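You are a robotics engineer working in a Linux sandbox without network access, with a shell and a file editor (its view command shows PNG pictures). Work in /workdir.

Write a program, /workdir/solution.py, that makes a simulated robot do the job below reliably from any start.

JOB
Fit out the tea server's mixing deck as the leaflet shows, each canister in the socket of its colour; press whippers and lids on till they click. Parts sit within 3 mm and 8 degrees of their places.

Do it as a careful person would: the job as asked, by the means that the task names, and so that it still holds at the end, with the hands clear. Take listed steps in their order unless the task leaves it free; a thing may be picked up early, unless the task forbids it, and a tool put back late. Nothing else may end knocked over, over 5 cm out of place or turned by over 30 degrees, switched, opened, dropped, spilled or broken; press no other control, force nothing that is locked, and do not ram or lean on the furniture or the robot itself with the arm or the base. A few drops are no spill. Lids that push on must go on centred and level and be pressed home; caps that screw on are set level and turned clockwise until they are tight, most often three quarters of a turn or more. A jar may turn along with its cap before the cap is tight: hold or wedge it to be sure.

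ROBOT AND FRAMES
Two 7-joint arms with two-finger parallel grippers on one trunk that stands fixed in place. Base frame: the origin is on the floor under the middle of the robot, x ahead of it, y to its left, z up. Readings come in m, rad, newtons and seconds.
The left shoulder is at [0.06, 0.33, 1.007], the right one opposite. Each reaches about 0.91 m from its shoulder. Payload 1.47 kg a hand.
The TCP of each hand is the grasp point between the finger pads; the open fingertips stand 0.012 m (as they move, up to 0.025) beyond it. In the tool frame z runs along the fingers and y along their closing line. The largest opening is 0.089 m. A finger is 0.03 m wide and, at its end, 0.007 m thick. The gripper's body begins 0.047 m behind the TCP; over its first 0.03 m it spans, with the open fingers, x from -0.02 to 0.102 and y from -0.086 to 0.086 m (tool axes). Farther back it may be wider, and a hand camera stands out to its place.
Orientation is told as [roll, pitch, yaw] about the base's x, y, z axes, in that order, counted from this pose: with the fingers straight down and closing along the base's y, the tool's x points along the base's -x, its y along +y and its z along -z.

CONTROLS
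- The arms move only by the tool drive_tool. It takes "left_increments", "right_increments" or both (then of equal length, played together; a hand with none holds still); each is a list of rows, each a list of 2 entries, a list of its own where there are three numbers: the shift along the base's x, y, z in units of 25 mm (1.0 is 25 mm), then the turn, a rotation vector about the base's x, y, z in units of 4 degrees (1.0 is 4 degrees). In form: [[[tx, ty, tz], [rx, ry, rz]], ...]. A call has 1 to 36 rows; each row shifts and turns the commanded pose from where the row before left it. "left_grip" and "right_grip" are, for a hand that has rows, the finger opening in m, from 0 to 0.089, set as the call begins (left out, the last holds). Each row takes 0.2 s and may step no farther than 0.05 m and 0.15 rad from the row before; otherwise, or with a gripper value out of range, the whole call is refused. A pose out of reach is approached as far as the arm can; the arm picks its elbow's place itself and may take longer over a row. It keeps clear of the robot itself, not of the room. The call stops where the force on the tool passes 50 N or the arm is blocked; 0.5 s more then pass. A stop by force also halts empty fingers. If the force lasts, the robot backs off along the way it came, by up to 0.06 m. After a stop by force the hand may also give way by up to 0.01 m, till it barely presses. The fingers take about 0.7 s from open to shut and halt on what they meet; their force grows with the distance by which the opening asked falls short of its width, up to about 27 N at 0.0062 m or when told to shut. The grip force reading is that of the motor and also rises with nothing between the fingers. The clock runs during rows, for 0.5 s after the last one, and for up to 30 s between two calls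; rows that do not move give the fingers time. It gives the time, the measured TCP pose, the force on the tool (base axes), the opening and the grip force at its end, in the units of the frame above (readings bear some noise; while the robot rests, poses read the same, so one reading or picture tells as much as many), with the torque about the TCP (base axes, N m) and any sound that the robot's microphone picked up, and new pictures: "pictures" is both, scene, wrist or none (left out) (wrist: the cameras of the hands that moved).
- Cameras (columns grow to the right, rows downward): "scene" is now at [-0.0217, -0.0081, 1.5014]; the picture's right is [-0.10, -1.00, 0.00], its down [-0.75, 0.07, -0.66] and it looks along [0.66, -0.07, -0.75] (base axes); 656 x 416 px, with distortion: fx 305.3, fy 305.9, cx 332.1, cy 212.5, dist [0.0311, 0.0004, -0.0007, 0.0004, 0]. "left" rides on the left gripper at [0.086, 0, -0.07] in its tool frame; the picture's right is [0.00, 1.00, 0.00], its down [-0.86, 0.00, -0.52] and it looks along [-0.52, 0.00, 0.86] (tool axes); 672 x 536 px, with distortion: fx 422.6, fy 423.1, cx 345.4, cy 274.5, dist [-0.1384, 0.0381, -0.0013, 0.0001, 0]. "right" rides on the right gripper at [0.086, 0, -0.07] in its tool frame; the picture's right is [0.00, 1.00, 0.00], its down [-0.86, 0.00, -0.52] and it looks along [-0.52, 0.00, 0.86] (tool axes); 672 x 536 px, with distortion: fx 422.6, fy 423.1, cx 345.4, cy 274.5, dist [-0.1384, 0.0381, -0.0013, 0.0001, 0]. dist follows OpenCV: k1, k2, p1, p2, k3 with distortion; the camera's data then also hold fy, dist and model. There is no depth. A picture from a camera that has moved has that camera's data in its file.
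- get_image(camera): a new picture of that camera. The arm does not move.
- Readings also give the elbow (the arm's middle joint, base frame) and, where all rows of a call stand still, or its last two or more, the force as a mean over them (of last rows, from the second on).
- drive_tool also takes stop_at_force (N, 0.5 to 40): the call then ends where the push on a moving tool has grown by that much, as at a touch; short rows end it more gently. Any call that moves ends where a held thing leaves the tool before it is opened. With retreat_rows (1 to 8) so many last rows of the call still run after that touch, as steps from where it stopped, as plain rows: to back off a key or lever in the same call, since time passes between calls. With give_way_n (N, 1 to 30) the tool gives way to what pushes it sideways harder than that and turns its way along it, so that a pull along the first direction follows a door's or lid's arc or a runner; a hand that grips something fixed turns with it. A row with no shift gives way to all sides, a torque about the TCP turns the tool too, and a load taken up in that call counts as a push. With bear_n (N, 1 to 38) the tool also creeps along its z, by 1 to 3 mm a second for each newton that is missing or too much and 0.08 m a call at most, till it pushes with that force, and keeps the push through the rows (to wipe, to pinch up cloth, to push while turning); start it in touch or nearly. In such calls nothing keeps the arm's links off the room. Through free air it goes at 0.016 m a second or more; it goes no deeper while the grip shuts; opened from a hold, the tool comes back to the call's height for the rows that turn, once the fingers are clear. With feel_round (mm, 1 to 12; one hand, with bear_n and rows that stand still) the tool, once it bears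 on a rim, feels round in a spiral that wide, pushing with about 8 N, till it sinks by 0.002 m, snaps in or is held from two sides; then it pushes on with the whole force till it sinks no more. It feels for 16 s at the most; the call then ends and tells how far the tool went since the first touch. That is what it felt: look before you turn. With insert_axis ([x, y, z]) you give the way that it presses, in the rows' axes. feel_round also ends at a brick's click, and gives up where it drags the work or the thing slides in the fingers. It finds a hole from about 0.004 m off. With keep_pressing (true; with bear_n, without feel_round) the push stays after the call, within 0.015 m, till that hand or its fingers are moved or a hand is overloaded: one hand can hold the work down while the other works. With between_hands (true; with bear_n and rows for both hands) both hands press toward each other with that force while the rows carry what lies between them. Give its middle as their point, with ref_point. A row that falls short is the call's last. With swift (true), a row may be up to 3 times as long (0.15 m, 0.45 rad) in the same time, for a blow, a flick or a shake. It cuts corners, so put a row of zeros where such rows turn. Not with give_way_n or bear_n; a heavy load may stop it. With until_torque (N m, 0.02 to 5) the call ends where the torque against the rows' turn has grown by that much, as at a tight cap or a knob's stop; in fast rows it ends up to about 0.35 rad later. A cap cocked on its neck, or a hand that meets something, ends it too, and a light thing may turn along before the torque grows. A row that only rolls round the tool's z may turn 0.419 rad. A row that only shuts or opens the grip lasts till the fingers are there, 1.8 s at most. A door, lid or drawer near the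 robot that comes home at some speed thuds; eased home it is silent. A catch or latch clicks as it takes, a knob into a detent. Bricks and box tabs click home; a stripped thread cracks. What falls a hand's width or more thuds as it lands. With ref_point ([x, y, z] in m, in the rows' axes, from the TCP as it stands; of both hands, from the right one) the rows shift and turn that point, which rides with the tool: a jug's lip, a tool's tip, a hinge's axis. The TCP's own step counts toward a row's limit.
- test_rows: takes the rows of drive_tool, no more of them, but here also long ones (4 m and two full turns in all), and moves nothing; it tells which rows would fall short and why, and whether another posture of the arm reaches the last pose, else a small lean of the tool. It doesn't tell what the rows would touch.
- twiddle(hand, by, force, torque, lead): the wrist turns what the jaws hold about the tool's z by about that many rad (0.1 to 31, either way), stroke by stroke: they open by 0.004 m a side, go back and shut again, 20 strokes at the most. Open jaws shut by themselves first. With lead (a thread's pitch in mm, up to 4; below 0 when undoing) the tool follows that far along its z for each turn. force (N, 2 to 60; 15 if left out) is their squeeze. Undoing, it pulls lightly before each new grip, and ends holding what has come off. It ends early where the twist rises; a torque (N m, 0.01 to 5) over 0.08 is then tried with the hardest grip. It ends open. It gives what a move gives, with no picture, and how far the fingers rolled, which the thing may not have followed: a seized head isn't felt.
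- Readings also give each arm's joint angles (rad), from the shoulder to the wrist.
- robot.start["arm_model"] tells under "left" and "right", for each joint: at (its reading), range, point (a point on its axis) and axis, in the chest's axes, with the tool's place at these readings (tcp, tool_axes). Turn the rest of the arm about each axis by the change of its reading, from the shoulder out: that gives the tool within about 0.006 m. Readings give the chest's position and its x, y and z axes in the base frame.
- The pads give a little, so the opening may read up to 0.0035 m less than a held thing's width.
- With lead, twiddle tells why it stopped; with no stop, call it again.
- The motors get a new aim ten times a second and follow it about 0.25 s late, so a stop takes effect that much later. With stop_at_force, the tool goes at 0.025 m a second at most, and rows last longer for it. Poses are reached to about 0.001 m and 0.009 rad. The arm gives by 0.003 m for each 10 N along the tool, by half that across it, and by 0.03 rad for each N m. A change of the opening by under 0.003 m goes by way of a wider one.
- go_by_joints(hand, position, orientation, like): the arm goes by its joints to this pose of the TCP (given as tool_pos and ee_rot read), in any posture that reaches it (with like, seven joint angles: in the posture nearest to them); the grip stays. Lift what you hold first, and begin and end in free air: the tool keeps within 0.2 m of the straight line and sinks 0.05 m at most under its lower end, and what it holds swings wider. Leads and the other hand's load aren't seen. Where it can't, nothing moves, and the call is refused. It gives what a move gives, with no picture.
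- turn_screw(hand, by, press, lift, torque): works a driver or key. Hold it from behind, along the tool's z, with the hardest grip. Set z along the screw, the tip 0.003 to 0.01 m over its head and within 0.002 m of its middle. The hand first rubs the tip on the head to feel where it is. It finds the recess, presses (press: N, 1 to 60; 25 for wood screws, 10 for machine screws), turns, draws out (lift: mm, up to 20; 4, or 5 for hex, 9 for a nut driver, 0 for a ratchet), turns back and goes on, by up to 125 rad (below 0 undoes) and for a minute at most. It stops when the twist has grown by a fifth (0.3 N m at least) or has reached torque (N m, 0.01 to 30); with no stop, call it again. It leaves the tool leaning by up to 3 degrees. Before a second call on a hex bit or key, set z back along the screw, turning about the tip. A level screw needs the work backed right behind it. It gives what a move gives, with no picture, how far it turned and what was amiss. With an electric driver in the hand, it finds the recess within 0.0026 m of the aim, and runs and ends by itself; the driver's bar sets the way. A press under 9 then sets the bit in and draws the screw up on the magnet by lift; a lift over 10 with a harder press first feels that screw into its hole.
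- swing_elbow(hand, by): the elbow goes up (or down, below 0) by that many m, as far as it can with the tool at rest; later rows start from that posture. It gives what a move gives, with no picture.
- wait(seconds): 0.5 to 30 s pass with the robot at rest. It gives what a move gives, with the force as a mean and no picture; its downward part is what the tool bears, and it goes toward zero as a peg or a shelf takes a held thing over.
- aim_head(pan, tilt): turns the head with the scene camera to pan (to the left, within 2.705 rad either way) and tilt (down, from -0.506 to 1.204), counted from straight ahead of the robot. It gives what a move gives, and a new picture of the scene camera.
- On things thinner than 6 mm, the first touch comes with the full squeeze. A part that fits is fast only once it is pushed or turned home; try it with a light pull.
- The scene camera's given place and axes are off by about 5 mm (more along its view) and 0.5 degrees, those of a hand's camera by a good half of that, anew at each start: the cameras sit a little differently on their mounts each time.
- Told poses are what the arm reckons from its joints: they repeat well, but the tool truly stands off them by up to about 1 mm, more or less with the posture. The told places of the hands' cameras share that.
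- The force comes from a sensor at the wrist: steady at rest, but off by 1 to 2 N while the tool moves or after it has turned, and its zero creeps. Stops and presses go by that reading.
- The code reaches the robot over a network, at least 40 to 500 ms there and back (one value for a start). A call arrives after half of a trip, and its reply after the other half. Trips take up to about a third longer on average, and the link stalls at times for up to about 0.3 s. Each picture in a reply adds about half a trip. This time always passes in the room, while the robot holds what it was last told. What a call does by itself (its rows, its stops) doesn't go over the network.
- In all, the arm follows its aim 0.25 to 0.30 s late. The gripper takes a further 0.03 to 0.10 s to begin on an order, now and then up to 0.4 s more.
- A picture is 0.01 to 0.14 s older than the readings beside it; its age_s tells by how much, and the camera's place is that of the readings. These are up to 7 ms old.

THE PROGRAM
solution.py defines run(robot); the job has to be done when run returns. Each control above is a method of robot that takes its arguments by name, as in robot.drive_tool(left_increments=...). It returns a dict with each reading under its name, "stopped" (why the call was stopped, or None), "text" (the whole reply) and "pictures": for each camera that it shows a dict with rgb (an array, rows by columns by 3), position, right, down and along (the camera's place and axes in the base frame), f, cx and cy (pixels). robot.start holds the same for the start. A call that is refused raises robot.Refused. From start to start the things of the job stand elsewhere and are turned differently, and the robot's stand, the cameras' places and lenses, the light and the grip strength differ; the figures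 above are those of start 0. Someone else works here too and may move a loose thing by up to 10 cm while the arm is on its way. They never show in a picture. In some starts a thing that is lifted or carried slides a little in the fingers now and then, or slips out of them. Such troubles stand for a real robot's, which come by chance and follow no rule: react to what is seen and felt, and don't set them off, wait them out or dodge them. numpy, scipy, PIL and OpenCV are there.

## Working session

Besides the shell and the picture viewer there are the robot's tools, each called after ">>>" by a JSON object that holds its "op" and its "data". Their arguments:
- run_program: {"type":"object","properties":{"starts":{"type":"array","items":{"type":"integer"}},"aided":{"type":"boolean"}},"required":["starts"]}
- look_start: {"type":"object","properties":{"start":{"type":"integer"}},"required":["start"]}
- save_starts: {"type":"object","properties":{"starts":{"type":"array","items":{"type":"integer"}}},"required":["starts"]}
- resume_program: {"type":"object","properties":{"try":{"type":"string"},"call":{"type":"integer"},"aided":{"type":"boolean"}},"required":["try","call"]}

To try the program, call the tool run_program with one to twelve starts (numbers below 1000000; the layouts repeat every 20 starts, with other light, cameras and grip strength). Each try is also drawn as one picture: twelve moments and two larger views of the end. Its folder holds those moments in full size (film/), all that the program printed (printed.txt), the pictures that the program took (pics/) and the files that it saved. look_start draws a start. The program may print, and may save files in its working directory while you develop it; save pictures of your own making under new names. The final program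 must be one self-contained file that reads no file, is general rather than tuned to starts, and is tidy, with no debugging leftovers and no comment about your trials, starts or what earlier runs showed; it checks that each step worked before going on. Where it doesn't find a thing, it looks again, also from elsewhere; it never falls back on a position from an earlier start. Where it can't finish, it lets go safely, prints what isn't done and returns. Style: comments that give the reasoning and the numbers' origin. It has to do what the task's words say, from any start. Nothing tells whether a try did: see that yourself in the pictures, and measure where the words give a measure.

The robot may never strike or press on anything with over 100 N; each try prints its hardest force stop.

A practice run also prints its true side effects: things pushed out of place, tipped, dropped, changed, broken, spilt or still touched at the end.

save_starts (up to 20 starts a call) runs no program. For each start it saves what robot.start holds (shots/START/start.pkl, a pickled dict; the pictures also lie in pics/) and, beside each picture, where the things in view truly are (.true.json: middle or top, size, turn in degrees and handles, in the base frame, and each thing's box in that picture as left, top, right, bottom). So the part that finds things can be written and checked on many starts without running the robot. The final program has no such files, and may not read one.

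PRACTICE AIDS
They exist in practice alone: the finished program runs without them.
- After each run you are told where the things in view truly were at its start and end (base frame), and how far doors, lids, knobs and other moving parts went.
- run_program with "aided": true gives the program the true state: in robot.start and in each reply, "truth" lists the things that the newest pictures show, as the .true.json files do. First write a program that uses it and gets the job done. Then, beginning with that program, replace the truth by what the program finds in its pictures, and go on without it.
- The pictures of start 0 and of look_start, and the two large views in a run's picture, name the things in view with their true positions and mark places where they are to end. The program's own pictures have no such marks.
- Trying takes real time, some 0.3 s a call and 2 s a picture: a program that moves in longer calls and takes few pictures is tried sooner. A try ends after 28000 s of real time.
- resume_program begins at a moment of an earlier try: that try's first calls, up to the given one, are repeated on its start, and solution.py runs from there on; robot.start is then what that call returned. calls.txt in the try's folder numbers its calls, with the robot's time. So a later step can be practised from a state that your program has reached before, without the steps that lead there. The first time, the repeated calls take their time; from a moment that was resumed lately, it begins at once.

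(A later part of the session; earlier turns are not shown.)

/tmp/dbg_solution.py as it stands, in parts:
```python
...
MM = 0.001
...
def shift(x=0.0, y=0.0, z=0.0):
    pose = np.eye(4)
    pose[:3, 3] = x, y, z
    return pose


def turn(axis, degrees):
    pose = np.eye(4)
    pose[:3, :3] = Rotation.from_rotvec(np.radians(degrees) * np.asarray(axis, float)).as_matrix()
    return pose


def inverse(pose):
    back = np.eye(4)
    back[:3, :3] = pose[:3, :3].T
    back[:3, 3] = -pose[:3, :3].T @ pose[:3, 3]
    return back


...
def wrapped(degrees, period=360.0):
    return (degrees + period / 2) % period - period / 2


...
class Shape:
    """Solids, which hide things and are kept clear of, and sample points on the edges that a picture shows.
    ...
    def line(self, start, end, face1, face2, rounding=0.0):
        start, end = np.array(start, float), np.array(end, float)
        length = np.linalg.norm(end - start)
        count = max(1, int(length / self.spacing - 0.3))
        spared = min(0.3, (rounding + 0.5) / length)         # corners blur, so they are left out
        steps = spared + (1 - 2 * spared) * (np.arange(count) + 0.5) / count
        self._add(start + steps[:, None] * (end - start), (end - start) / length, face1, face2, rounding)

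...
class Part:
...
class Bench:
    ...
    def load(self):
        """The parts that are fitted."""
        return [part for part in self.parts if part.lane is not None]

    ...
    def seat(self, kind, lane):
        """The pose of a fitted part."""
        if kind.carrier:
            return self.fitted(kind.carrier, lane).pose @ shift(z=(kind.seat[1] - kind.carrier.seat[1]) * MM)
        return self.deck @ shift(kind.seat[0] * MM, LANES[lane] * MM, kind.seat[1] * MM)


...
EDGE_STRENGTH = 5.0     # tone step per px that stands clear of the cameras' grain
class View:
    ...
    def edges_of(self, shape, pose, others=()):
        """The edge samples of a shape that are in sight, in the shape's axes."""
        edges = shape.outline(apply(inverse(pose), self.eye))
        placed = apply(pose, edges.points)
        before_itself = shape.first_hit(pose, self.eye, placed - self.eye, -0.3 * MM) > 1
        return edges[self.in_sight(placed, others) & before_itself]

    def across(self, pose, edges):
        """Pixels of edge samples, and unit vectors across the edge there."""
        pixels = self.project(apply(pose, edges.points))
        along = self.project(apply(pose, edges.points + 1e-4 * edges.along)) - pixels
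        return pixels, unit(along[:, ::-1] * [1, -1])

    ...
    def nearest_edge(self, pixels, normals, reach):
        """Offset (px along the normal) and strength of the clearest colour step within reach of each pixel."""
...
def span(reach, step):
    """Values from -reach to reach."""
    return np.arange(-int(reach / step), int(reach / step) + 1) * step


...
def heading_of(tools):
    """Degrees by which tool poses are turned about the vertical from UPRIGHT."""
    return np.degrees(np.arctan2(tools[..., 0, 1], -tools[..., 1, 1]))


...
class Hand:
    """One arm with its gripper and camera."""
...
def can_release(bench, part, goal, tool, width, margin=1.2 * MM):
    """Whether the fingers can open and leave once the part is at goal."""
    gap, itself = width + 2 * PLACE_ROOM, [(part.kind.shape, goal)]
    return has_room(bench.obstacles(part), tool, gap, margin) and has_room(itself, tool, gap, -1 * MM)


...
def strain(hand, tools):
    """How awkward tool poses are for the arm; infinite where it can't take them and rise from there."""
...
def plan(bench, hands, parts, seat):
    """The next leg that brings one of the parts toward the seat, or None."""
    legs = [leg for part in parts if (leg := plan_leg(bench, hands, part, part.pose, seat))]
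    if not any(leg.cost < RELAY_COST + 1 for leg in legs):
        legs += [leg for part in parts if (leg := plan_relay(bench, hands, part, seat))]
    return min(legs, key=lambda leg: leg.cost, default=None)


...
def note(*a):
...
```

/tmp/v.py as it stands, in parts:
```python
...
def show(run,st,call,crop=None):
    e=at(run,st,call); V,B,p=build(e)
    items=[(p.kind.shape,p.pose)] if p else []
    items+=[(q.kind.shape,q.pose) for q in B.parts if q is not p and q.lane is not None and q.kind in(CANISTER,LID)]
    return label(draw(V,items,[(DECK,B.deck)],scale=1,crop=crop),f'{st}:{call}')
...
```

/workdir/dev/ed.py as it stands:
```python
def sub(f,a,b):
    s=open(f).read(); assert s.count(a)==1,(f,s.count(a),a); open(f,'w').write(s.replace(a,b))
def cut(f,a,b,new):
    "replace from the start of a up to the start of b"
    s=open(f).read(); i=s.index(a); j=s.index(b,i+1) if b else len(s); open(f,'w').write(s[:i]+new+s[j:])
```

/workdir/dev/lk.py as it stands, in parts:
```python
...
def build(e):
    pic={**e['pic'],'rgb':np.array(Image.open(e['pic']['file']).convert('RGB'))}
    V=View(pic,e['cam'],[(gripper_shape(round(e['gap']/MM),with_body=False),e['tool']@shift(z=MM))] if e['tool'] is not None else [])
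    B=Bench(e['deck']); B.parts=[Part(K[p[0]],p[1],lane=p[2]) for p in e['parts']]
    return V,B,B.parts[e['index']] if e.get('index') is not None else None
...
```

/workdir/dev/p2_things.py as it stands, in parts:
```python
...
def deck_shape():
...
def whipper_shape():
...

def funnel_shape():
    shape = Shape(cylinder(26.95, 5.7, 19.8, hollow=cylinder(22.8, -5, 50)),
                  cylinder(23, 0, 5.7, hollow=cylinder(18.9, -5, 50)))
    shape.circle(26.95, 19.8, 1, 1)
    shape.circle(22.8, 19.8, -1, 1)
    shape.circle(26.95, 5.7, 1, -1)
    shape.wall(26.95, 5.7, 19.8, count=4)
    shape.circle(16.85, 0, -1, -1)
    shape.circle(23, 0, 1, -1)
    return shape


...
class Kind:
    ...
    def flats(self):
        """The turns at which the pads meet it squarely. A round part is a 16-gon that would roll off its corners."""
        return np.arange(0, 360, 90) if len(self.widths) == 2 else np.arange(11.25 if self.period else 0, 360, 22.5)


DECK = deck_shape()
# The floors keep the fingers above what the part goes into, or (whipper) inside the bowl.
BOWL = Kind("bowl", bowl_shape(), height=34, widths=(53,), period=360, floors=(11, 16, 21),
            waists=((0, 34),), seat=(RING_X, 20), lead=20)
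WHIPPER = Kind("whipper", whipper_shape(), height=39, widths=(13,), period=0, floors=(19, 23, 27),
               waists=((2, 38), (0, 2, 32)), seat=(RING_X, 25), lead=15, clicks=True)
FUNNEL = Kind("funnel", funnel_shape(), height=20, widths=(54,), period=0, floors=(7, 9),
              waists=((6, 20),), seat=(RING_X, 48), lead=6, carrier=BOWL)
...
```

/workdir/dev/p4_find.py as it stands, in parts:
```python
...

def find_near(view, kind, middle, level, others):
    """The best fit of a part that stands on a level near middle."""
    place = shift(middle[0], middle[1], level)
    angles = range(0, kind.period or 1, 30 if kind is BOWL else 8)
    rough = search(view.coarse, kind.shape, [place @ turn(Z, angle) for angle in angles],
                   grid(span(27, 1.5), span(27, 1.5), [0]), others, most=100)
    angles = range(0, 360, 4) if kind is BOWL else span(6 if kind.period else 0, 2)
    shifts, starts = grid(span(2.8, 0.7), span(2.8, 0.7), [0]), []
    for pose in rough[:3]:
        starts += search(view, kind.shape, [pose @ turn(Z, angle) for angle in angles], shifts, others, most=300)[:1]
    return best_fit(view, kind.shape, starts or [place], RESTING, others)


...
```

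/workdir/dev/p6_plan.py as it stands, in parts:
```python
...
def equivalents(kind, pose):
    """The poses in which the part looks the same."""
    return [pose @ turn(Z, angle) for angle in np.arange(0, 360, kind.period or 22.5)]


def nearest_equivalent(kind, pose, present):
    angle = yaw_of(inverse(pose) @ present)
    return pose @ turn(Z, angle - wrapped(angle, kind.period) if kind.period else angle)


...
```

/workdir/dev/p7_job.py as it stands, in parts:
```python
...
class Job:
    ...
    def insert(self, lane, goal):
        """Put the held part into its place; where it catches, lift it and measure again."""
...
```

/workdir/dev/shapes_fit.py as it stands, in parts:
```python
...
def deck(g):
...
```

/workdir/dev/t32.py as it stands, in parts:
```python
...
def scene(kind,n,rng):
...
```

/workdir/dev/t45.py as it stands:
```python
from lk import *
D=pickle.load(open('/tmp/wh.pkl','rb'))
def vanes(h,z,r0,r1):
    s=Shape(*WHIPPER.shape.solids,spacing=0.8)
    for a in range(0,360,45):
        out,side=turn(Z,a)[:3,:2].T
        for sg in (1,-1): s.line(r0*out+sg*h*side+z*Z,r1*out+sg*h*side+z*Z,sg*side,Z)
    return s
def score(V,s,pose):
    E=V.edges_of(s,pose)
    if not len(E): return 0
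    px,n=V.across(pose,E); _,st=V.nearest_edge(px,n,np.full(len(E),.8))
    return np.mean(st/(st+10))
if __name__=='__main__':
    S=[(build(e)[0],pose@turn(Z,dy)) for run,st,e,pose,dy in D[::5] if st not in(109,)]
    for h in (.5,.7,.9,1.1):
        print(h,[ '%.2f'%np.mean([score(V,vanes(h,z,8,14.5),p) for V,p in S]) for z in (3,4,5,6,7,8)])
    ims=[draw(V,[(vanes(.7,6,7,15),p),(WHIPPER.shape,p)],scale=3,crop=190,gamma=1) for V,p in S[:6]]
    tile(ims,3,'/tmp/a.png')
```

```bash
cd /workdir/dev && cat p7_job.py
```

```text
# ---------------------------------------------------------------- the job

MOST_TROUBLES, MOST_STEPS = 20, 110     # with no trouble the job takes 20 steps


class Job:
    def __init__(self, robot):
        self.robot = robot
        self.hands = [Hand(robot, "left"), Hand(robot, "right")]
        self.hand = self.hands[0]       # the one at work; the other waits at home
        self.bench = None
        self.socket_hues = None
        self.is_inspected = True        # not after a step of the leaflet, or after anything may have fallen
        STATE["job"] = self  #DBG

    # ------------------------------------------------------------ moving

    def park(self):
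        """Bring the hand home, in the posture from which it reaches out best."""
        hand = self.hand
        if hand.twist > MOST_TWIST:     # a joint at its end would turn the tool off its way, so it first gets clear
            hand.rise(max(self.bench.level + 0.23 - hand.pose[2, 3], 0))
        self.travel(hand.home, must_arrive=False)
        if hand.twist > 0.25:
            note("unfold", hand.joints)  #DBG
            hand.unfold()
            note("unfolded", hand.joints)  #DBG

    def use(self, hand):
        if hand is not self.hand or hand.twist > MOST_TWIST:
            self.park()
        self.hand = hand
        return hand

    def above(self, tool, margin):
        """The lowest pose straight over tool at which the hand and what it holds are clear of everything."""
        for up in np.arange(0, 0.25, 2 * MM):
            if self.bench.is_clear(self.hand.bodies(shift(z=up) @ tool), margin, self.hand.part):
                return shift(z=up) @ tool
        raise Trouble("there is no room above")

    def travel(self, goal, must_arrive=True, **options):
        """Rise as far as needed, go over, and come down to goal."""
        hand = self.hand
        count = int(hand.miss(goal) / 0.012) + 1
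        margin = 12 * MM if hand.part else 8 * MM       # a part may sag in the fingers on the way
        for height in min(hand.aim[2, 3], goal[2, 3]) + np.arange(0, 0.3, 4 * MM):
            start, end = (shift(z=max(height - pose[2, 3], 0)) @ pose for pose in (hand.aim, goal))
            if all(self.bench.is_clear(hand.bodies(tool), margin, hand.part) for tool in hand.way(start, end, count)):
                break
        else:
            raise Trouble("there is no free way")
        stops = [pose for pose, low in ((start, hand.aim), (end, goal)) if pose[2, 3] > low[2, 3] + MM]
        (hand.go if must_arrive else hand.move)(*stops, goal, step=0.025 if hand.part else 0.04, **options)

    def lookout(self, x, y, z, yaw, tilt):
        """A tool pose over a point that is given in the board's axes (mm)."""
        return shift(*apply(self.bench.board, np.array([x, y, z]) * MM)) @ turn(Z, yaw) @ turn(Y, -tilt) @ UPRIGHT

    # ------------------------------------------------------------ looking

    def locate_deck(self):
        """The head shows roughly where the deck is; a hand's camera has to bear that out."""
        for pan in (0, 0.4, -0.4):
            picture = self.robot.aim_head(pan=pan, tilt=0.85)["pictures"]["scene"]
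            # The bench is of the usual height, 0.75 m; the close looks then measure it.
            guesses = [turn(Z, np.degrees(pan)) @ shift(0.65, 0, 0.75) @ turn(Z, angle) for angle in span(15, 3)]
            guess = search(View(picture, told_camera(picture)), DECK, guesses, grid(span(220, 4), span(220, 4), [0]))[0]
            self.bench = Bench(guess)
            note("head", self.bench.deck)  #DBG
            self.travel(self.lookout(-45, 20, 200, 0, 30))
            fit = find_deck(self.hand.look(), guess, 28, 2, span(4, 1), span(20, 4))
            note("deck", fit.share, fit.pose)  #DBG
            if fit.share > 0.8:
                self.bench = Bench(levelled(fit.pose, fit.pose[2, 3]))
                return
            self.travel(self.hand.home)
        raise Trouble("the deck is not to be seen")

    def calibrate_cameras(self):
        """Look at the deck from several sides. That shows how the cameras truly sit, and the sockets' hues."""
        sightings, hues = [], []
        socket_floor = Shape(Solid([-24, -20, -5], [24, 20, 1]))
        stands = ((-10, 170, 0, 30), (-15, 150, -45, 20), (-45, 135, 0, 0), (-35, 135, 60, 15), (0, 130, 20, 38))
        for which, mirror in enumerate((-1, 1)):
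            self.use(self.hands[which])
            for x, z, yaw, tilt in stands:
                self.travel(self.lookout(x, -20 * mirror, z, mirror * yaw, tilt), gap=MAX_GAP)
                view = self.hand.look()
                fit = find_deck(view, self.bench.deck, 14, 1.5, [0], span(14, 2))
                note("deck", fit.share, fit.pose)  #DBG
                if fit.share > 0.85:
                    sightings.append((which, view.pose, fit.pose))
                    seen = Bench(fit.pose)
                    colours = Colours(view, seen)
                    hues.append([colours.hue(socket_floor, seen.seat(CANISTER, lane)) for lane in range(len(LANES))])
            if sum(sighting[0] == which for sighting in sightings) < 3:
                self.travel(self.hand.home)
                raise Trouble("the deck is not to be seen")
        deck, mounts = calibrate(sightings)
        self.bench = Bench(deck)
        for hand, mount in zip(self.hands, mounts):
            hand.mount = mount
        self.socket_hues = np.nanmedian(hues, axis=0)
        note("calibrated", self.bench.deck, *[twist_to(np.eye(4), m) * 1e3 for m in mounts], self.socket_hues)  #DBG

    def survey(self, tool):
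        """A picture from that tool pose or near it, taken by the hand that gets there best."""
        hand = self.use(max(self.hands, key=lambda hand: hand.ease(tool) + 0.04 * (hand is self.hand)))
        self.travel(tool, must_arrive=False, gap=MAX_GAP)
        return hand.look()

    def review(self, view, share):
        """Follow the loose parts that the picture shows well; forget any that fit worse than share, and tell so."""
        gone = []
        for part in self.bench.parts:
            if part.lane is None and self.bench.stands(part.pose):
                others = self.bench.things(part)
                if judge(view, part.kind.shape, part.pose, others).shown > 0.55:
                    fit = refit(view, part.kind.shape, part.pose, others)
                    if fit.share > 0.85:
                        part.pose = levelled(fit.pose, part.pose[2, 3])
                    elif fit.share < share:
                        note("gone", part.kind.name, fit.share, fit.shown, part.pose)  #DBG
                        gone.append(part)
        self.bench.parts = [part for part in self.bench.parts if part not in gone]
        return bool(gone)

    def examine(self, point):
        """Look at a place from four sides for missing parts, however they lie."""
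        bench, views = self.bench, []
        target = shift(*point[:2], bench.level + 35 * MM)
        # The camera looks back at 31 degrees to the fingers, so tilted far they show the near side.
        for heading, *tilts in ((0, 45, 10, -5), (70, 0, 50, 5), (0, 0, 30, 5), (-70, 0, 50, 5)):
            tools = [target @ turn(Z, heading) @ turn(Y, -tilt) @ UPRIGHT @ shift(z=-0.12 / np.cos(np.radians(tilt)))
                     for tilt in range(*tilts)]
            tools = [tool for tool in tools if max(hand.ease(tool) for hand in self.hands) > 0.015]
            if tools:
                views.append(self.survey(self.above(tools[0], 25 * MM)))
        note("examine", point * 1e3, len(views))  #DBG
        note_truth(self, self.bench.missing_kinds()[0])  #DBG
        for kind in bench.missing_kinds() if len(views) > 1 else []:
            while bench.missing(kind) and (pose := find_fallen(views, bench, kind, point)) is not None:
                hue = np.nanmedian([Colours(view, bench).hue(kind.shape, pose) for view in views])
                bench.parts.append(Part(kind, levelled(pose, bench.level) if bench.stands(pose) else pose, hue))

    def take_stock(self, near=None, closely=False):
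        """Look round from above until every part is known; after trouble, at near first and from more sides."""
        bench, examined = self.bench, []
        # The first three pictures cover the board; the others show it, and the table beside it, from elsewhere.
        places = [(-75, -250), (-75, 250), (-40, 0),
                  (-130, -150), (-130, 150), (-20, -380), (-20, 380), (-150, -330), (-150, 330)]
        if near is not None:
            x, y, _ = apply(inverse(bench.board), near) / MM
            places.sort(key=lambda place: np.hypot(place[0] + 45 - x, place[1] - y))
            places.insert(0, (min(x - 45, -30), y))
        for place in places:
            view = self.survey(self.lookout(*place, 230, 0, 27))
            self.review(view, 0.52)
            count = len(bench.parts)
            doubts = find_parts(view, bench) + [near]
            if closely:     # from straight above a funnel or a lid looks much the same upside down
                doubts = [part.pose[:3, 3] for part in bench.parts[count:]] + doubts
                del bench.parts[count:]
            if place is places[-1]:     # a grey part hardly shows on the grey deck
                doubts += [apply(bench.deck, [x * MM, y * MM, 0]) for x in (RING_X, SOCKET_X) for y in LANES]
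            for point in doubts if near is not None else []:
                if bench.missing_kinds() and all(np.linalg.norm((point - other)[:2]) > 45 * MM for other in examined):
                    examined.append(point)
                    self.examine(point)
            if not bench.missing_kinds():
                return
        reason = "not to be found: " + ", ".join(kind.name for kind in bench.missing_kinds())
        raise Trouble(reason) if near is None else Stuck(reason)

    def resight(self, view, part):
        """Correct the pose of a loose part from a close picture."""
        fit = refit(view, part.kind.shape, part.pose, self.bench.things(part))
        note("resight", fit.share, fit.shown, twist_to(part.pose, fit.pose)[[0, 1, 2, 5]] * 1e3)  #DBG
        stands = self.bench.stands(part.pose)
        if fit.share > 0.72:
            part.pose = levelled(fit.pose, part.pose[2, 3]) if stands else fit.pose
        elif (stands and fit.shown > 0.45) or (fit.share < 0.5 and fit.shown > 0.3):
            self.bench.parts.remove(part)
            raise Trouble(f"the {part.kind.name} is no longer where it was")

    def sight_hold(self, view):
        """Measure anew how the part sits in the fingers."""
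        hand, part = self.hand, self.hand.part
        fit, has_slid = fit_held(view, part.kind.shape, hand.pose, hand.hold, hand.gap)
        note("hold", fit.share, fit.shown, twist_to(hand.hold, inverse(hand.pose) @ fit.pose) * 1e3)  #DBG
        if fit.share < 0.6:
            raise Trouble(f"it is not clear how the {part.kind.name} sits in the fingers")
        part.pose, hand.hold = fit.pose, inverse(hand.pose) @ fit.pose
        if has_slid:
            raise Trouble(f"the {part.kind.name} has slid in the fingers")

    def sight_seat(self, view, kind, lane):
        """The place for a part, by what it goes onto as this picture shows it."""
        carrier = kind.carrier and self.bench.fitted(kind.carrier, lane)
        shape, pose = (carrier.kind.shape, carrier.pose) if carrier else (DECK, self.bench.deck)
        others, seat = [thing for thing in self.bench.things() if thing[1] is not pose], self.bench.seat(kind, lane)
        fit = refit(view, shape, pose, others, reach=5)
        note("seat", fit.share, fit.shown, twist_to(pose, fit.pose)[[0, 1, 2, 5]] * 1e3)  #DBG
        if fit.share < 0.65:
            raise Trouble(f"the place for the {kind.name} is not to be seen")
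        if carrier:
            carrier.pose = levelled(fit.pose, pose[2, 3])
        else:
            self.bench.move_deck(levelled(fit.pose, pose[2, 3]))
        # Near the place the fit is at its best, so it counts there, with the lean that it shows taken out.
        seat = fit.pose @ inverse(pose) @ seat
        return levelled(seat, (seat[2, 3] + self.bench.seat(kind, lane)[2, 3]) / 2)

    def check_seat(self, view, part, lane):
        """A part counts as fitted once it has clicked, or a picture shows it in its place with the fingers off it."""
        seat = nearest_equivalent(part.kind, self.bench.seat(part.kind, lane), part.pose)
        fit = refit(view, part.kind.shape, seat, self.bench.things(part), reach=2.2)
        note("check", fit.share, fit.shown, twist_to(seat, fit.pose) * 1e3)  #DBG
        if fit.share < 0.6 and not part.kind.clicks:
            self.bench.parts.remove(part)
            raise Trouble(f"the {part.kind.name} is not in its place")
        part.pose, part.lane = levelled(fit.pose, seat[2, 3]), lane

    def inspect(self):
        """From above spouts and chutes show too. What is amiss, and can still be taken off, is done again."""
        bench = self.bench
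        fits = {part: [] for part in bench.load if not bench.is_pinned(part)}
        # Glare can wipe out a white bowl's edges, so what one picture leaves in doubt is looked at from the sides.
        for y in (0, 140, -140):
            view = self.survey(self.lookout(-125, y, 215, 0, 30))
            deck = follow_deck(view, bench)
            note("inspect deck", deck.share, deck.shown, twist_to(bench.deck, deck.pose) * 1e3)  #DBG
            if deck.share > 0.65:
                bench.move_deck(levelled(deck.pose, bench.level))
                self.is_inspected = True
                for part, seen in fits.items():
                    if (fit := fit_seated(view, bench, part)).shown > 0.25:
                        seen.append(fit)
                    note("inspect", part.kind.name, part.lane, fit.share, fit.shown, wrapped(yaw_of(fit.pose) - yaw_of(bench.deck)), twist_to(part.pose, fit.pose)[:3] * 1e3)  #DBG
                if all(any(fit.share > 0.8 for fit in seen) for seen in fits.values()):
                    break
        if not self.is_inspected:
            raise Trouble("the deck is not to be seen")
        best = {part: max(seen, key=lambda fit: fit.share) for part, seen in fits.items() if seen}
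        for part, fit in best.items():
            if fit.share > 0.7:
                part.pose = levelled(fit.pose, part.pose[2, 3])
                if part.kind.period and abs(wrapped(yaw_of(fit.pose) - yaw_of(bench.deck))) > MOST_TURN:
                    part.lane = None
        if amiss := [part for part, fit in best.items() if fit.share < 0.6]:
            bench.parts = [part for part in bench.parts if part not in amiss]
            raise Trouble(f"the {amiss[0].kind.name} is not in its place", amiss[0].pose[:3, 3])

    # ------------------------------------------------------------ handling

    def pick(self, leg):
        """Take a part. It is measured from above, and again between the open fingers, as it may have been moved."""
        hand, part = self.use(leg.hand), leg.part
        tool = part.pose @ leg.grip
        hand.tried += [tool, leg.goal @ leg.grip]
        out, fingers = way_out(tool), gripper_shape(round(leg.width / MM), with_body=False)
        depth = (apply(part.pose, part.kind.shape.skeleton) @ out).max() - (apply(tool, fingers.skeleton) @ out).min()
        self.travel(self.above(shift(*(depth + 22 * MM) * out) @ tool, 9 * MM), gap=leg.gap)
        view = hand.look()
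        self.resight(view, part)
        if self.review(view, 0.4):
            raise Trouble("something has been moved")
        tool = part.pose @ leg.grip
        hand.go(shift(*(depth + 15 * MM) * out) @ tool, tool, step=0.005, stop_at_force=5)
        self.resight(hand.look(), part)
        # Asking for 8 mm less than the width gives the full squeeze, yet shows when the part slips out.
        hand.set_gap(leg.width - 8 * MM)
        note("grip", hand.gap * 1e3, hand.force)  #DBG
        if abs(hand.gap - leg.width) > 3.5 * MM:
            hand.set_gap(leg.gap)
            raise Trouble(f"the fingers did not close on the {part.kind.name}")
        hand.part, hand.hold, hand.held_gap = part, inverse(hand.pose) @ part.pose, hand.gap
        hand.hold[1, 3] = inverse(leg.grip)[1, 3]       # the fingers centre it

    def let_go(self):
        hand = self.hand
        part, hand.part = hand.part, None
        hand.set_gap(hand.gap + 2 * PLACE_ROOM)
        hand.move(self.above(hand.aim, 14 * MM), step=0.02)
        return part

    def tool_for(self, goal):
        """The tool pose that puts the held part at goal, or None if the hand can't take it."""
        hand = self.hand
        tool = goal @ inverse(hand.hold)
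        fits = np.isfinite(strain(hand, tool)) and can_release(self.bench, hand.part, goal, tool, hand.gap, -1 * MM)
        return tool if fits else None

    def line_up(self, lane, goal):
        """Hover at the part's place and measure both in one picture. Gives the tool pose that seats the part."""
        hand, kind = self.hand, self.hand.part.kind
        tool, back = goal @ inverse(hand.hold), shift(*-kind.stand_off * MM * self.bench.deck[:3, 0])
        for _ in range(4):
            self.travel(self.above(back @ self.above(tool, 13 * MM), 13 * MM))
            view = hand.look()
            self.sight_hold(view)
            tool = self.tool_for(nearest_equivalent(kind, self.sight_seat(view, kind, lane), hand.part.pose))
            if tool is None:
                break
            if hand.miss(shift(z=hand.pose[2, 3] - tool[2, 3]) @ back @ tool) < 4 * MM:
                return tool
        raise Trouble(f"the {kind.name} has slid too far in the fingers")

    def push_home(self, tool):
        """Go straight down until the part is home; tells whether it is."""
        hand, kind = self.hand, self.hand.part.kind
        hand.sounds.clear()
        over = shift(z=hand.aim[2, 3] - tool[2, 3]) @ tool
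        if not hand.move(over, shift(z=(kind.lead + 3) * MM) @ tool, step=0.005, stop_at_force=4):
            return False
        for force in (6, 12, 19, 27) if kind.clicks else (6, 9):
            # The arm gives 0.3 mm for each newton, so the aim lies that much below the place.
            hand.move(shift(z=-(1 + 0.3 * force) * MM) @ tool, step=0.002 if force < 10 else 0.001, stop_at_force=force)
            short = hand.pose[2, 3] - tool[2, 3]
            note("push", force, twist_to(tool, hand.pose)[:3] * 1e3, hand.force, hand.sounds)  #DBG
            if any("snap" in sound for sound in hand.sounds) if kind.clicks else short < 2.8 * MM:
                return True
            if short > (kind.lead - 1.5) * MM:      # it stands on a rim, not in the lead-in
                break
        return False

    def insert(self, lane, goal):
        """Put the held part into its place; where it catches, lift it and measure again."""
        hand, part = self.hand, self.hand.part
        for _ in range(3):
            tool = self.line_up(lane, goal)
            goal = tool @ hand.hold
            if self.push_home(tool):
                if hand.force[2] > 1:       # ease the push, so that the hand doesn't lurch when it opens
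                    hand.move(shift(z=min(hand.pose[2, 3] - hand.aim[2, 3], 8 * MM)) @ hand.aim)
                self.let_go()
                return self.check_seat(hand.look(), part, lane)
            hand.move(self.above(hand.aim, 13 * MM), step=0.004)
        raise Trouble(f"the {part.kind.name} does not go in")

    def lower(self, tool):
        """Put the held part on the board and let go."""
        over = shift(z=self.hand.aim[2, 3] - tool[2, 3]) @ tool
        self.hand.move(over, shift(z=-10 * MM) @ tool, step=0.0025, stop_at_force=3)
        return self.let_go()

    def set_down(self, goal):
        """Stand the held part on the board, for another grip to take over."""
        self.travel(self.above(goal @ inverse(self.hand.hold), 14 * MM))
        self.sight_hold(self.hand.look())
        tool = self.tool_for(goal)
        if tool is None:
            raise Trouble(f"the {self.hand.part.kind.name} has slid too far in the fingers")
        part = self.lower(tool)
        part.pose = levelled(part.pose, self.bench.level)

    def put_aside(self, goal=None):
        """Set the held part on a free spot, as upright as the hand can get it. How it settles has to be seen anew."""
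        hand = self.hand
        if goal is None:
            goal, _ = plan_rest(self.bench, hand, hand.part, hand.hold, hand.gap)
        if goal is None:
            raise Stuck(f"there is no place to put the {hand.part.kind.name} down")
        tool = goal @ inverse(hand.hold)
        hand.tried.append(tool)
        note("aside", goal, tool)  #DBG
        self.travel(self.above(tool, 20 * MM))
        hand.lost = self.lower(tool)

    # ------------------------------------------------------------ the whole

    def recover(self, place=None):
        """After any trouble: empty the hand, get clear, and see where everything is."""
        hand = self.hand
        may_have_fallen = bool(hand.part or hand.lost)
        if hand.part:
            self.use(hand)
            self.put_aside()
        if hand.lost in self.bench.parts:
            self.bench.parts.remove(hand.lost)
        hand.lost, near = None, hand.pose[:3, 3] if place is None else place
        self.is_inspected &= not may_have_fallen
        hand.rise(max(self.bench.level + 0.14 - hand.pose[2, 3], 0))
        self.take_stock(near, closely=may_have_fallen or len(hand.tried) > 2)
        for kind, lane in self.steps_left():        # what has dropped right into its place may stay there
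            for part in self.candidates(kind, lane):
                if not kind.clicks and self.bench.is_seated(part, lane):
                    part.pose, part.lane = levelled(part.pose, self.bench.seat(kind, lane)[2, 3]), lane

    def rescue(self, part):
        """Bring a fallen part nearer to standing on the board."""
        leg = plan_rescue(self.bench, self.hands, part)
        if leg is None:
            raise Stuck(f"there is no way to take hold of the fallen {part.kind.name}")
        note("== rescue", leg.part.kind.name, leg.hand.side, leg.cost, leg.gap * 1e3, leg.part.pose @ leg.grip, leg.goal @ leg.grip, leg.goal)  #DBG
        self.pick(leg)
        leg.part.lane = None
        self.put_aside(leg.goal)
        self.recover()

    def candidates(self, kind, lane):
        """The loose parts that may go into a lane."""
        parts = [part for part in self.bench.parts if part.kind is kind]
        if kind is CANISTER:        # in the order of their hues, canisters and sockets pair off
            rank = np.sum(self.socket_hues < self.socket_hues[lane])
            parts = [sorted(parts, key=lambda part: part.hue)[rank]]
        return [part for part in parts if part.lane is None]

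    def steps_left(self):
        """Far lanes come first, so that parts are not carried over those already fitted."""
        return [(kind, lane) for kind in LEAFLET_ORDER for lane in ((2, 1, 0) if kind in (CANISTER, LID) else (0, 1, 2))
                if not (self.bench and self.bench.fitted(kind, lane))]

    def do_step(self, kind, lane):
        """Bring a part to its place, or one leg nearer to it."""
        if flip(self, kind, lane): return  #DBG
        bench, parts = self.bench, self.candidates(kind, lane)
        canister = bench.fitted(CANISTER, lane)
        if kind is FUNNEL and canister and not bench.is_pinned(canister):
            return self.rescue(canister)        # its chute stands over the funnel's place
        leg = plan(bench, self.hands, parts, bench.seat(kind, lane))
        if leg is None:
            return self.rescue(parts[0])        # it stands hemmed in
        note("==", kind.name, lane, leg.hand.side, leg.cost, leg.gap * 1e3, leg.part.pose @ leg.grip, leg.goal @ leg.grip)  #DBG
        self.pick(leg)
        stage(self, kind, lane)  #DBG
        if leg.is_last:
            self.insert(lane, leg.goal)
        else:
            self.set_down(leg.goal)
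        # A whipper's click is proof enough; the other kinds get a look once all three are in.
        self.is_inspected = kind is WHIPPER or any(other is kind for other, _ in self.steps_left())

    def advance(self):
        """Do the next thing that needs doing."""
        if strays := self.bench.strays():
            self.rescue(strays[0])
        elif not self.is_inspected:
            return self.inspect()
        else:
            self.do_step(*self.steps_left()[0])
        for hand in self.hands:
            hand.tried.clear()

    def get_bearings(self):
        self.locate_deck()
        self.calibrate_cameras()
        self.take_stock()

    def work(self):
        for hand in self.hands:
            hand.unfold()
        step, troubles = self.get_bearings, 0
        for _ in range(MOST_STEPS):
            try:
                step()
                if self.is_inspected and not self.steps_left():
                    return
                step = self.advance
            except Trouble as trouble:
                print("Trouble:", trouble)
                note("TROUBLE", trouble)  #DBG
                step = self.get_bearings if self.socket_hues is None else partial(self.recover, trouble.place)
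                troubles += 1
                if troubles > MOST_TROUBLES:
                    break
        raise Stuck("too much has gone wrong")

    def withdraw(self):
        """Leave nothing in the fingers, and the hand clear of everything."""
        hand = self.hand
        if hand.part:
            try:
                self.put_aside()
            except (Stuck, Trouble):
                if hand.part:
                    self.lower(shift(z=self.bench.level - hand.part.pose[2, 3]) @ hand.aim)
        hand.rise(max(hand.home[2, 3] - hand.pose[2, 3], 0))
        hand.move(hand.home)


def run(robot):
    robot = Recorder(robot)  #DBG
    job = Job(robot)
    for action in (job.work, job.withdraw):
        try:
            action()
        except (Stuck, Trouble, robot.Refused) as reason:
            print("Stopped:", reason)
    left = ", ".join(f"{kind.name} {lane + 1}" for kind, lane in job.steps_left())
    print(f"Not done (counted from the left): {left}" if left else "All parts are fitted.")
```

```bash
cd /workdir/dev && cat > t46.py <<'EOF'
from lk import *
from t45 import vanes,score,D
s=vanes(.7,6,8,14.5)
out=[]
for run,st,e,pose,dy in D:
    V=build(e)[0]
    A=span(22.5,1.5)
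    sc=np.array([score(V,s,pose@turn(Z,dy+a)) for a in A])
    b=sc.argmax()
    far=np.abs(wrapped(A-A[b],45))>7
    out.append((run,st,dy,A[b],sc[b],sc[far].max(),np.median(sc),len(V.edges_of(s,pose@turn(Z,dy+A[b])))))
    print('%d %d dy %.1f best %.1f  %.2f second %.2f median %.2f n %d'%out[-1])
EOF
python3 t46.py
```

```text
20 100 dy -0.2 best 1.5  0.59 second 0.28 median 0.15 n 38
20 100 dy -0.2 best 1.5  0.42 second 0.23 median 0.13 n 41
20 100 dy -0.1 best 1.5  0.47 second 0.26 median 0.14 n 38
20 101 dy -1.3 best 0.0  0.49 second 0.26 median 0.14 n 37
20 101 dy -1.3 best 0.0  0.44 second 0.29 median 0.12 n 37
20 101 dy -1.3 best -1.5  0.46 second 0.28 median 0.14 n 41
20 102 dy -1.1 best -1.5  0.36 second 0.29 median 0.13 n 39
20 102 dy -1.2 best 1.5  0.35 second 0.21 median 0.15 n 45
20 102 dy -1.1 best 1.5  0.42 second 0.23 median 0.15 n 47
20 103 dy -2.0 best 0.0  0.44 second 0.23 median 0.11 n 44
20 103 dy -2.0 best -1.5  0.43 second 0.19 median 0.11 n 39
20 103 dy -1.9 best 6.0  0.37 second 0.24 median 0.11 n 35
20 104 dy 1.2 best 3.0  0.43 second 0.32 median 0.13 n 41
20 104 dy 1.2 best 6.0  0.38 second 0.26 median 0.15 n 37
20 104 dy 1.2 best 4.5  0.48 second 0.31 median 0.14 n 38
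20 105 dy 0.2 best 1.5  0.43 second 0.21 median 0.10 n 36
20 105 dy 0.2 best 0.0  0.35 second 0.24 median 0.13 n 35
20 105 dy 0.2 best -1.5  0.54 second 0.28 median 0.11 n 42
20 106 dy -1.2 best 1.5  0.48 second 0.30 median 0.14 n 38
20 106 dy -1.2 best 1.5  0.42 second 0.27 median 0.13 n 39
20 106 dy -1.2 best 0.0  0.58 second 0.31 median 0.14 n 39
20 107 dy -0.0 best -1.5  0.40 second 0.28 median 0.17 n 39
20 107 dy -0.0 best 0.0  0.31 second 0.27 median 0.19 n 39
20 107 dy -0.0 best 0.0  0.40 second 0.27 median 0.16 n 39
20 108 dy -0.7 best 0.0  0.46 second 0.20 median 0.10 n 38
20 108 dy -0.7 best -1.5  0.42 second 0.27 median 0.11 n 43
20 108 dy -0.7 best 0.0  0.45 second 0.24 median 0.13 n 40
20 109 dy 0.8 best 3.0  0.40 second 0.29 median 0.12 n 39
20 109 dy 0.7 best 0.0  0.48 second 0.22 median 0.15 n 45
20 109 dy 0.8 best 15.0  0.66 second 0.27 median 0.10 n 30
20 110 dy 0.5 best 0.0  0.48 second 0.31 median 0.13 n 40
20 110 dy 0.4 best 1.5  0.51 second 0.36 median 0.15 n 44
20 110 dy 0.5 best -1.5  0.42 second 0.40 median 0.13 n 42
20 111 dy -0.8 best 1.5  0.37 second 0.22 median 0.16 n 37
20 111 dy -0.9 best -3.0  0.37 second 0.27 median 0.18 n 36
20 111 dy -0.8 best 1.5  0.44 second 0.30 median 0.17 n 40
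21 112 dy -0.1 best -1.5  0.38 second 0.29 median 0.14 n 39
21 112 dy -0.2 best 0.0  0.54 second 0.28 median 0.15 n 43
21 112 dy -0.2 best 3.0  0.52 second 0.39 median 0.15 n 37
21 113 dy -0.7 best 1.5  0.45 second 0.27 median 0.16 n 43
21 113 dy -0.7 best -1.5  0.40 second 0.24 median 0.16 n 38
21 113 dy -0.7 best 0.0  0.41 second 0.31 median 0.16 n 44
21 114 dy -0.2 best -1.5  0.44 second 0.30 median 0.14 n 44
21 114 dy -0.2 best -1.5  0.39 second 0.27 median 0.15 n 43
21 114 dy -0.2 best -1.5  0.35 second 0.34 median 0.14 n 40
21 115 dy -0.8 best 0.0  0.59 second 0.31 median 0.14 n 40
21 115 dy -0.9 best 3.0  0.55 second 0.26 median 0.14 n 32
21 115 dy -0.9 best 1.5  0.56 second 0.34 median 0.15 n 35
21 116 dy -0.3 best 3.0  0.49 second 0.27 median 0.14 n 37
21 116 dy -0.3 best -1.5  0.40 second 0.24 median 0.15 n 36
21 116 dy -0.3 best -1.5  0.37 second 0.30 median 0.14 n 38
21 117 dy -0.1 best 1.5  0.55 second 0.27 median 0.09 n 32
21 117 dy -0.0 best -1.5  0.47 second 0.26 median 0.11 n 35
21 117 dy -0.0 best 0.0  0.58 second 0.30 median 0.11 n 36
21 118 dy 1.3 best 1.5  0.36 second 0.24 median 0.08 n 37
21 118 dy 1.4 best 0.0  0.47 second 0.19 median 0.10 n 36
21 118 dy 1.4 best 0.0  0.42 second 0.32 median 0.11 n 42
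21 119 dy -0.1 best 0.0  0.51 second 0.29 median 0.11 n 36
21 119 dy -0.0 best 0.0  0.54 second 0.27 median 0.14 n 36
21 119 dy -0.0 best 1.5  0.44 second 0.24 median 0.12 n 39
21 120 dy -0.2 best 1.5  0.43 second 0.23 median 0.12 n 30
21 120 dy -0.1 best 0.0  0.37 second 0.24 median 0.13 n 38
21 120 dy -0.1 best 1.5  0.40 second 0.22 median 0.12 n 32
21 121 dy -1.1 best 1.5  0.40 second 0.26 median 0.14 n 40
21 121 dy -1.1 best 0.0  0.56 second 0.26 median 0.15 n 38
21 121 dy -1.1 best 0.0  0.54 second 0.21 median 0.15 n 38
21 122 dy -1.1 best 0.0  0.39 second 0.21 median 0.11 n 35
21 122 dy -1.1 best -1.5  0.36 second 0.20 median 0.12 n 38
21 122 dy -1.1 best 0.0  0.43 second 0.29 median 0.13 n 42
21 123 dy -1.9 best 1.5  0.41 second 0.28 median 0.13 n 45
21 123 dy -1.8 best 0.0  0.47 second 0.26 median 0.15 n 48
21 123 dy -1.8 best -1.5  0.42 second 0.31 median 0.15 n 40
22 117 dy 0.0 best 1.5  0.62 second 0.37 median 0.15 n 27
22 117 dy -0.0 best 0.0  0.49 second 0.30 median 0.13 n 37
22 117 dy -0.0 best 1.5  0.47 second 0.31 median 0.14 n 40
22 119 dy -0.1 best -1.5  0.49 second 0.22 median 0.11 n 32
22 119 dy -0.1 best -1.5  0.43 second 0.25 median 0.14 n 32
22 119 dy -0.1 best -1.5  0.44 second 0.31 median 0.13 n 34
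22 124 dy 1.3 best 0.0  0.46 second 0.34 median 0.13 n 41
22 124 dy 1.3 best 0.0  0.46 second 0.28 median 0.14 n 40
22 124 dy 1.2 best -1.5  0.47 second 0.38 median 0.15 n 42
22 125 dy 0.2 best 1.5  0.50 second 0.28 median 0.14 n 38
22 125 dy 0.1 best 1.5  0.61 second 0.27 median 0.13 n 32
22 125 dy 0.2 best 1.5  0.55 second 0.30 median 0.14 n 39
22 126 dy -1.0 best 1.5  0.48 second 0.36 median 0.11 n 40
22 126 dy -1.0 best -1.5  0.53 second 0.31 median 0.14 n 38
22 126 dy -1.0 best 1.5  0.48 second 0.36 median 0.12 n 39
22 127 dy 0.1 best -3.0  0.36 second 0.23 median 0.13 n 37
22 127 dy 0.1 best -1.5  0.36 second 0.24 median 0.15 n 41
22 127 dy 0.0 best -1.5  0.46 second 0.36 median 0.13 n 42
22 128 dy -0.6 best 1.5  0.39 second 0.28 median 0.12 n 40
22 128 dy -0.6 best 0.0  0.51 second 0.36 median 0.14 n 32
22 128 dy -0.6 best 1.5  0.53 second 0.31 median 0.15 n 39
22 129 dy 0.9 best 1.5  0.32 second 0.25 median 0.14 n 42
22 129 dy 0.9 best 0.0  0.53 second 0.32 median 0.14 n 41
22 129 dy 0.9 best -1.5  0.52 second 0.26 median 0.14 n 43
```

```bash
cd /workdir && ls shots | head -30; python3 - <<'EOF'
import json,glob
for d in sorted(glob.glob('/workdir/shots/*'))[:20]:
    fs=glob.glob(d+'/**/*scene*.true.json',recursive=True)
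    if not fs: print(d,'none'); continue
    T=json.load(open(fs[0]))
    if isinstance(T,dict): T=T.get('things',T)
    print(d.split('/')[-1],[(t['name'].split()[-1][:4],t.get('yaw')) for t in T if t['name'].split()[-1] in('whipper','funnel','deck')])
EOF
```

```text
0
1
10
11
12
13
14
15
16
17
18
19
2
3
4
5
6
7
8
9
0 [('deck', -90.0), ('funn', -90.0), ('funn', -90.0), ('funn', -90.0), ('whip', -90.0), ('whip', -90.0), ('whip', -90.0)]
1 [('deck', -91.0), ('funn', -91.0), ('funn', -91.0), ('funn', -91.0), ('whip', -91.0), ('whip', -91.0), ('whip', -91.0)]
10 [('deck', -90.0), ('funn', -90.0), ('funn', -90.0), ('funn', -90.0), ('whip', -90.0), ('whip', -90.0), ('whip', -90.0)]
11 [('deck', -91.0), ('funn', -91.0), ('funn', -91.0), ('funn', -91.0), ('whip', -91.0), ('whip', -91.0), ('whip', -91.0)]
12 [('deck', -90.0), ('funn', -90.0), ('funn', -90.0), ('funn', -90.0), ('whip', -90.0), ('whip', -90.0), ('whip', -90.0)]
13 [('deck', -91.0), ('funn', -91.0), ('funn', -91.0), ('funn', -91.0), ('whip', -91.0), ('whip', -91.0), ('whip', -91.0)]
14 [('deck', -90.0), ('funn', -90.0), ('funn', -90.0), ('funn', -90.0), ('whip', -90.0), ('whip', -90.0), ('whip', -90.0)]
15 [('deck', -91.0), ('funn', -91.0), ('funn', -91.0), ('funn', -91.0), ('whip', -91.0), ('whip', -91.0), ('whip', -91.0)]
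16 [('deck', -90.0), ('funn', -90.0), ('funn', -90.0), ('funn', -90.0), ('whip', -90.0), ('whip', -90.0), ('whip', -90.0)]
17 [('deck', -90.0), ('funn', -90.0), ('funn', -90.0), ('funn', -90.0), ('whip', -90.0), ('whip', -90.0), ('whip', -90.0)]
18 [('deck', -89.0), ('funn', -89.0), ('funn', -89.0), ('funn', -89.0), ('whip', -89.0), ('whip', -89.0), ('whip', -89.0)]
19 [('deck', -90.0), ('funn', -90.0), ('funn', -90.0), ('funn', -90.0), ('whip', -90.0), ('whip', -90.0)]
2 [('deck', -91.0), ('funn', -91.0), ('funn', -91.0), ('funn', -91.0), ('whip', -91.0), ('whip', -91.0), ('whip', -91.0)]
3 [('deck', -92.0), ('funn', -92.0), ('funn', -92.0), ('funn', -92.0), ('whip', -92.0), ('whip', -92.0), ('whip', -92.0)]
4 [('deck', -89.0), ('funn', -89.0), ('funn', -89.0), ('funn', -89.0), ('whip', -89.0), ('whip', -89.0), ('whip', -89.0)]
5 [('deck', -90.0), ('funn', -90.0), ('funn', -90.0), ('funn', -90.0), ('whip', -90.0), ('whip', -90.0), ('whip', -90.0)]
6 [('deck', -91.0), ('funn', -91.0), ('funn', -91.0), ('funn', -91.0), ('whip', -91.0), ('whip', -91.0), ('whip', -91.0)]
7 [('deck', -90.0), ('funn', -90.0), ('funn', -90.0), ('funn', -90.0), ('whip', -90.0), ('whip', -90.0), ('whip', -90.0)]
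8 [('deck', -91.0), ('funn', -91.0), ('funn', -91.0), ('funn', -91.0), ('whip', -91.0), ('whip', -91.0), ('whip', -91.0)]
9 [('deck', -89.0), ('funn', -89.0), ('funn', -89.0), ('funn', -89.0), ('whip', -89.0), ('whip', -89.0), ('whip', -89.0)]
```

```bash
cd /workdir/dev && mkdir -p old/c8 && cp p*_*.py old/c8/ && python3 - <<'EOF'
import sys; sys.path.insert(0,'/workdir/dev')
from ed import *
sub('p2_things.py','''def funnel_shape():''','''def vane_shape():
    """The upper edges of the whipper's eight vanes."""
    shape = Shape(*whipper_shape().solids, spacing=0.8)
    for angle in range(0, 360, 45):
        out, side = turn(Z, angle)[:3, :2].T
        for face in (side, -side):
            shape.line(8 * out + 0.7 * face + 6 * Z, 14.5 * out + 0.7 * face + 6 * Z, face, Z)
    return shape


def funnel_shape():''')
sub('p2_things.py','''np.arange(11.25 if self.period else 0, 360, 22.5)


DECK = deck_shape()''','''np.arange(11.25, 360, 22.5)

    @property
    def step(self):
        """Degrees between the turns in which it is fitted; for round things, those between a whipper's vanes."""
        return self.period or 45


DECK, VANES = deck_shape(), vane_shape()''')
sub('p2_things.py','widths=(13,)','widths=(12.8,)')
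sub('p2_things.py','widths=(54,)','widths=(53,)')
sub('p6_plan.py','np.arange(0, 360, kind.period or 22.5)]','range(0, 360, kind.step)]')
sub('p6_plan.py','angle - wrapped(angle, kind.period) if kind.period else angle)','angle - wrapped(angle, kind.step))')
sub('p4_find.py','''def find_near(view''','''def spin_of(view, pose):
    """How far a whipper is turned from pose. It can roll between the pads, which only its vanes show."""
    def clearness(angle):
        turned = pose @ turn(Z, angle)
        edges = view.edges_of(VANES, turned)
        if len(edges) < 12:
            return 0.0
        _, strength = view.nearest_edge(*view.across(turned, edges), np.full(len(edges), 0.8))
        return np.mean(strength / (strength + 2 * EDGE_STRENGTH))

    # Beside the vanes the clearness is about 0.15; on them, their angle is good to 3 degrees.
    best = max(span(22.5, 1.5), key=clearness)
    note("spin", best, clearness(best))  #DBG
    return best if clearness(best) > 0.3 and abs(best) > 3 else 0.0


def find_near(view''')
sub('p7_job.py','''        part.pose, hand.hold = fit.pose, inverse(hand.pose) @ fit.pose
''','''        part.pose = fit.pose @ turn(Z, spin_of(view, fit.pose) if part.kind is WHIPPER else 0)
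        hand.hold = inverse(hand.pose) @ part.pose
''')
EOF
python3 build.py; grep -h "== whipper" /workdir/runs/02[012]_*/log.txt | awk '{print $5,$6,$15,$16,$17,$18}' | sed 's/[<>]//g' | awk '{print $1,$2,int(substr($4,2)/10)*10,$5,$6}' | sort | uniq -c | sort -k2,2 -k3,3 | head -60; grep -h "== whipper" /workdir/runs/021_*/log.txt | head -5; cat t33.py | head -60
```

```text
2025 lines
      1 0 right 20 h-22 t10
      2 0 right 20 h-2 t10
      4 0 right 20 h0 t10
      5 0 right 20 h1 t10
      9 0 right 20 h-0 t10
     11 0 right 20 h-1 t10
      2 1 right 20 h-2 t10
      4 1 right 20 h0 t10
      5 1 right 20 h1 t10
     10 1 right 20 h-0 t10
     11 1 right 20 h-1 t10
      1 2 right 20 h-22 t10
      2 2 right 20 h-2 t10
      4 2 right 20 h0 t10
      6 2 right 20 h1 t10
     10 2 right 20 h-0 t10
     11 2 right 20 h-1 t10
 73  143 == whipper 0 right 0.81 35.00 <730 -223 796 h-0 t10> <651 27 821 h-0 t10>
 85  166 == whipper 1 right 0.83 35.00 <730 -305 796 h-0 t10> <651 -51 821 h-0 t10>
 97  190 == whipper 2 right 0.84 35.00 <730 -387 796 h-0 t10> <651 -129 821 h-0 t10>
 73  132 == whipper 0 right 0.82 35.00 <731 -208 795 h-0 t10> <654 43 820 h-1 t10>
 85  154 == whipper 1 right 0.83 35.00 <731 -290 795 h-0 t10> <653 -35 820 h-1 t10>
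"""chains of legs from made-up standing poses"""
import sys; seed,N=int(sys.argv[1]),int(sys.argv[2]); sys.argv=[sys.argv[0],'0','0']
from t32 import *
import time
rng=np.random.default_rng(seed)
for k in LEAFLET_ORDER: print(k.name,len(grips_of(k)[0]),end='; ')
print()
for trial in range(N):
    kind=[CANISTER,BOWL,CANISTER,LID,CANISTER,WHIPPER,FUNNEL][trial%7]; n=int(rng.integers(3)); B,h=scene(kind,n,rng)
    for _ in range(500):
        p=B.deck@shift(rng.uniform(-.15,.15),rng.uniform(-.34,.34))@turn(Z,rng.choice([180,rng.uniform(0,360)]))
        if are_apart([(kind.shape,p)],B.things(),2*MM) and abs(p[2,3]-B.level)<1e-6 and not DECK.bounds.distance(apply(inverse(B.deck),p[:3,3][None]+[0,0,.005]))[0]<0: break
    part=Part(kind,p); B.parts.append(part); H=[Hand(R,'left'),Hand(R,'right')]; out=[]; t=time.time()
    lane=2-n if kind in(CANISTER,LID) else n
    for step in range(7):
        leg=plan(B,H,[part],B.seat(kind,lane))
        if not leg:
            leg=plan_rescue(B,H,part)
            if not leg: out.append('NO LEG'); break
            out.append(f'rescue {leg.part.kind.name[:3] if leg.part is not part else ""}{lean_of(leg.goal):.0f}({leg.cost:.0f})'); leg.part.pose=settle(leg.part.kind,leg.goal,B); leg.part.lane=None
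            continue
        out.append(f'{leg.hand.side[0]}({leg.cost:.1f})'); part.pose=leg.goal
        if leg.is_last: break
    else: out.append('LOOP')
    print(seed,trial,kind.name,lane,(apply(inverse(B.deck),p[:3,3])[:2]*1e3).round(),f'y{yaw_of(p):.0f}',*out,f'{time.time()-t:.0f}s',flush=True)
```

```bash
cd /workdir/dev && cat > t47.py <<'EOF'
import sys; sys.argv=[sys.argv[0],'0','0']
from t32 import *
rng=np.random.default_rng(1)
for trial in range(9):
    n=trial%3; B,h=scene(WHIPPER,n,rng); H=[Hand(R,'left'),Hand(R,'right')]
    parts=[p for p in B.parts if p.kind is WHIPPER and p.lane is None]
    if not parts:
        p=Part(WHIPPER,B.deck@shift(.11,-.25)); B.parts.append(p); parts=[p]
    leg=plan(B,H,parts,B.seat(WHIPPER,n))
    out=[]
    for a in (-22.5,-11,0,11,22.5):
        g=leg.goal@turn(Z,a); tool=g@leg.grip
        out.append('%.1f/%d'%(strain(leg.hand,tool),can_release(B,leg.part,g,tool,leg.width,-MM)))
    print(n,leg.hand.side,'%.2f'%leg.cost,'h %.0f %.0f'%(heading_of(leg.part.pose@leg.grip),heading_of(leg.goal@leg.grip)),out)
EOF
python3 t47.py; python3 t33.py 5 14
```

```text
0 right 1.15 h 11 11 ['0.1/1', '0.0/1', '0.1/1', '0.2/1', '0.5/1']
1 right 1.16 h 11 11 ['0.1/1', '0.0/1', '0.1/1', '0.2/1', '0.5/1']
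2 right 1.18 h 11 11 ['0.2/1', '0.2/1', '0.2/1', '0.4/1', '0.7/1']
0 right 1.15 h 11 11 ['0.1/1', '0.0/1', '0.1/1', '0.2/1', '0.5/1']
1 right 1.16 h 11 11 ['0.1/1', '0.0/1', '0.1/1', '0.2/1', '0.5/1']
2 right 1.18 h 11 11 ['0.2/1', '0.2/1', '0.2/1', '0.4/1', '0.7/1']
0 right 1.15 h 11 11 ['0.1/1', '0.0/1', '0.1/1', '0.2/1', '0.5/1']
1 right 1.16 h 11 11 ['0.1/1', '0.0/1', '0.1/1', '0.2/1', '0.5/1']
2 right 1.18 h 11 11 ['0.2/1', '0.2/1', '0.2/1', '0.4/1', '0.7/1']
bowl 522; whipper 576; funnel 384; canister 72; lid 96; 
0 0 canister 0 [-138. -329.] y-67 r(3.5) 0s
0 1 bowl 1 [  95. -338.] y-51 r(1.7) 0s
0 2 canister 2 [ -23. -321.] y180 r(11.3) r(3.8) 1s
0 3 lid 2 [144. 126.] y-126 rescue can0(3) rescue 5(10) r(3.0) 10s
0 4 canister 0 [-109.  151.] y180 l(11.2) l(3.7) 1s
0 5 whipper 0 [117. 295.] y129 l(2.4) 0s
0 6 funnel 1 [100. 195.] y86 l(0.9) 0s
0 7 canister 0 [ -49. -238.] y162 r(11.9) l(4.2) 1s
0 8 bowl 2 [-134.  -65.] y71 r(1.4) 0s
0 9 canister 2 [ -40. -268.] y-134 r(12.0) r(3.8) 1s
0 10 lid 0 [136.  -0.] y153 NO LEG 3s
0 11 canister 0 [135. -27.] y-87 rescue 5(8) r(4.4) 1s
0 12 whipper 1 [ 63. 294.] y180 l(1.1) 0s
0 13 funnel 2 [ 140. -330.] y180 r(1.4) 0s
```

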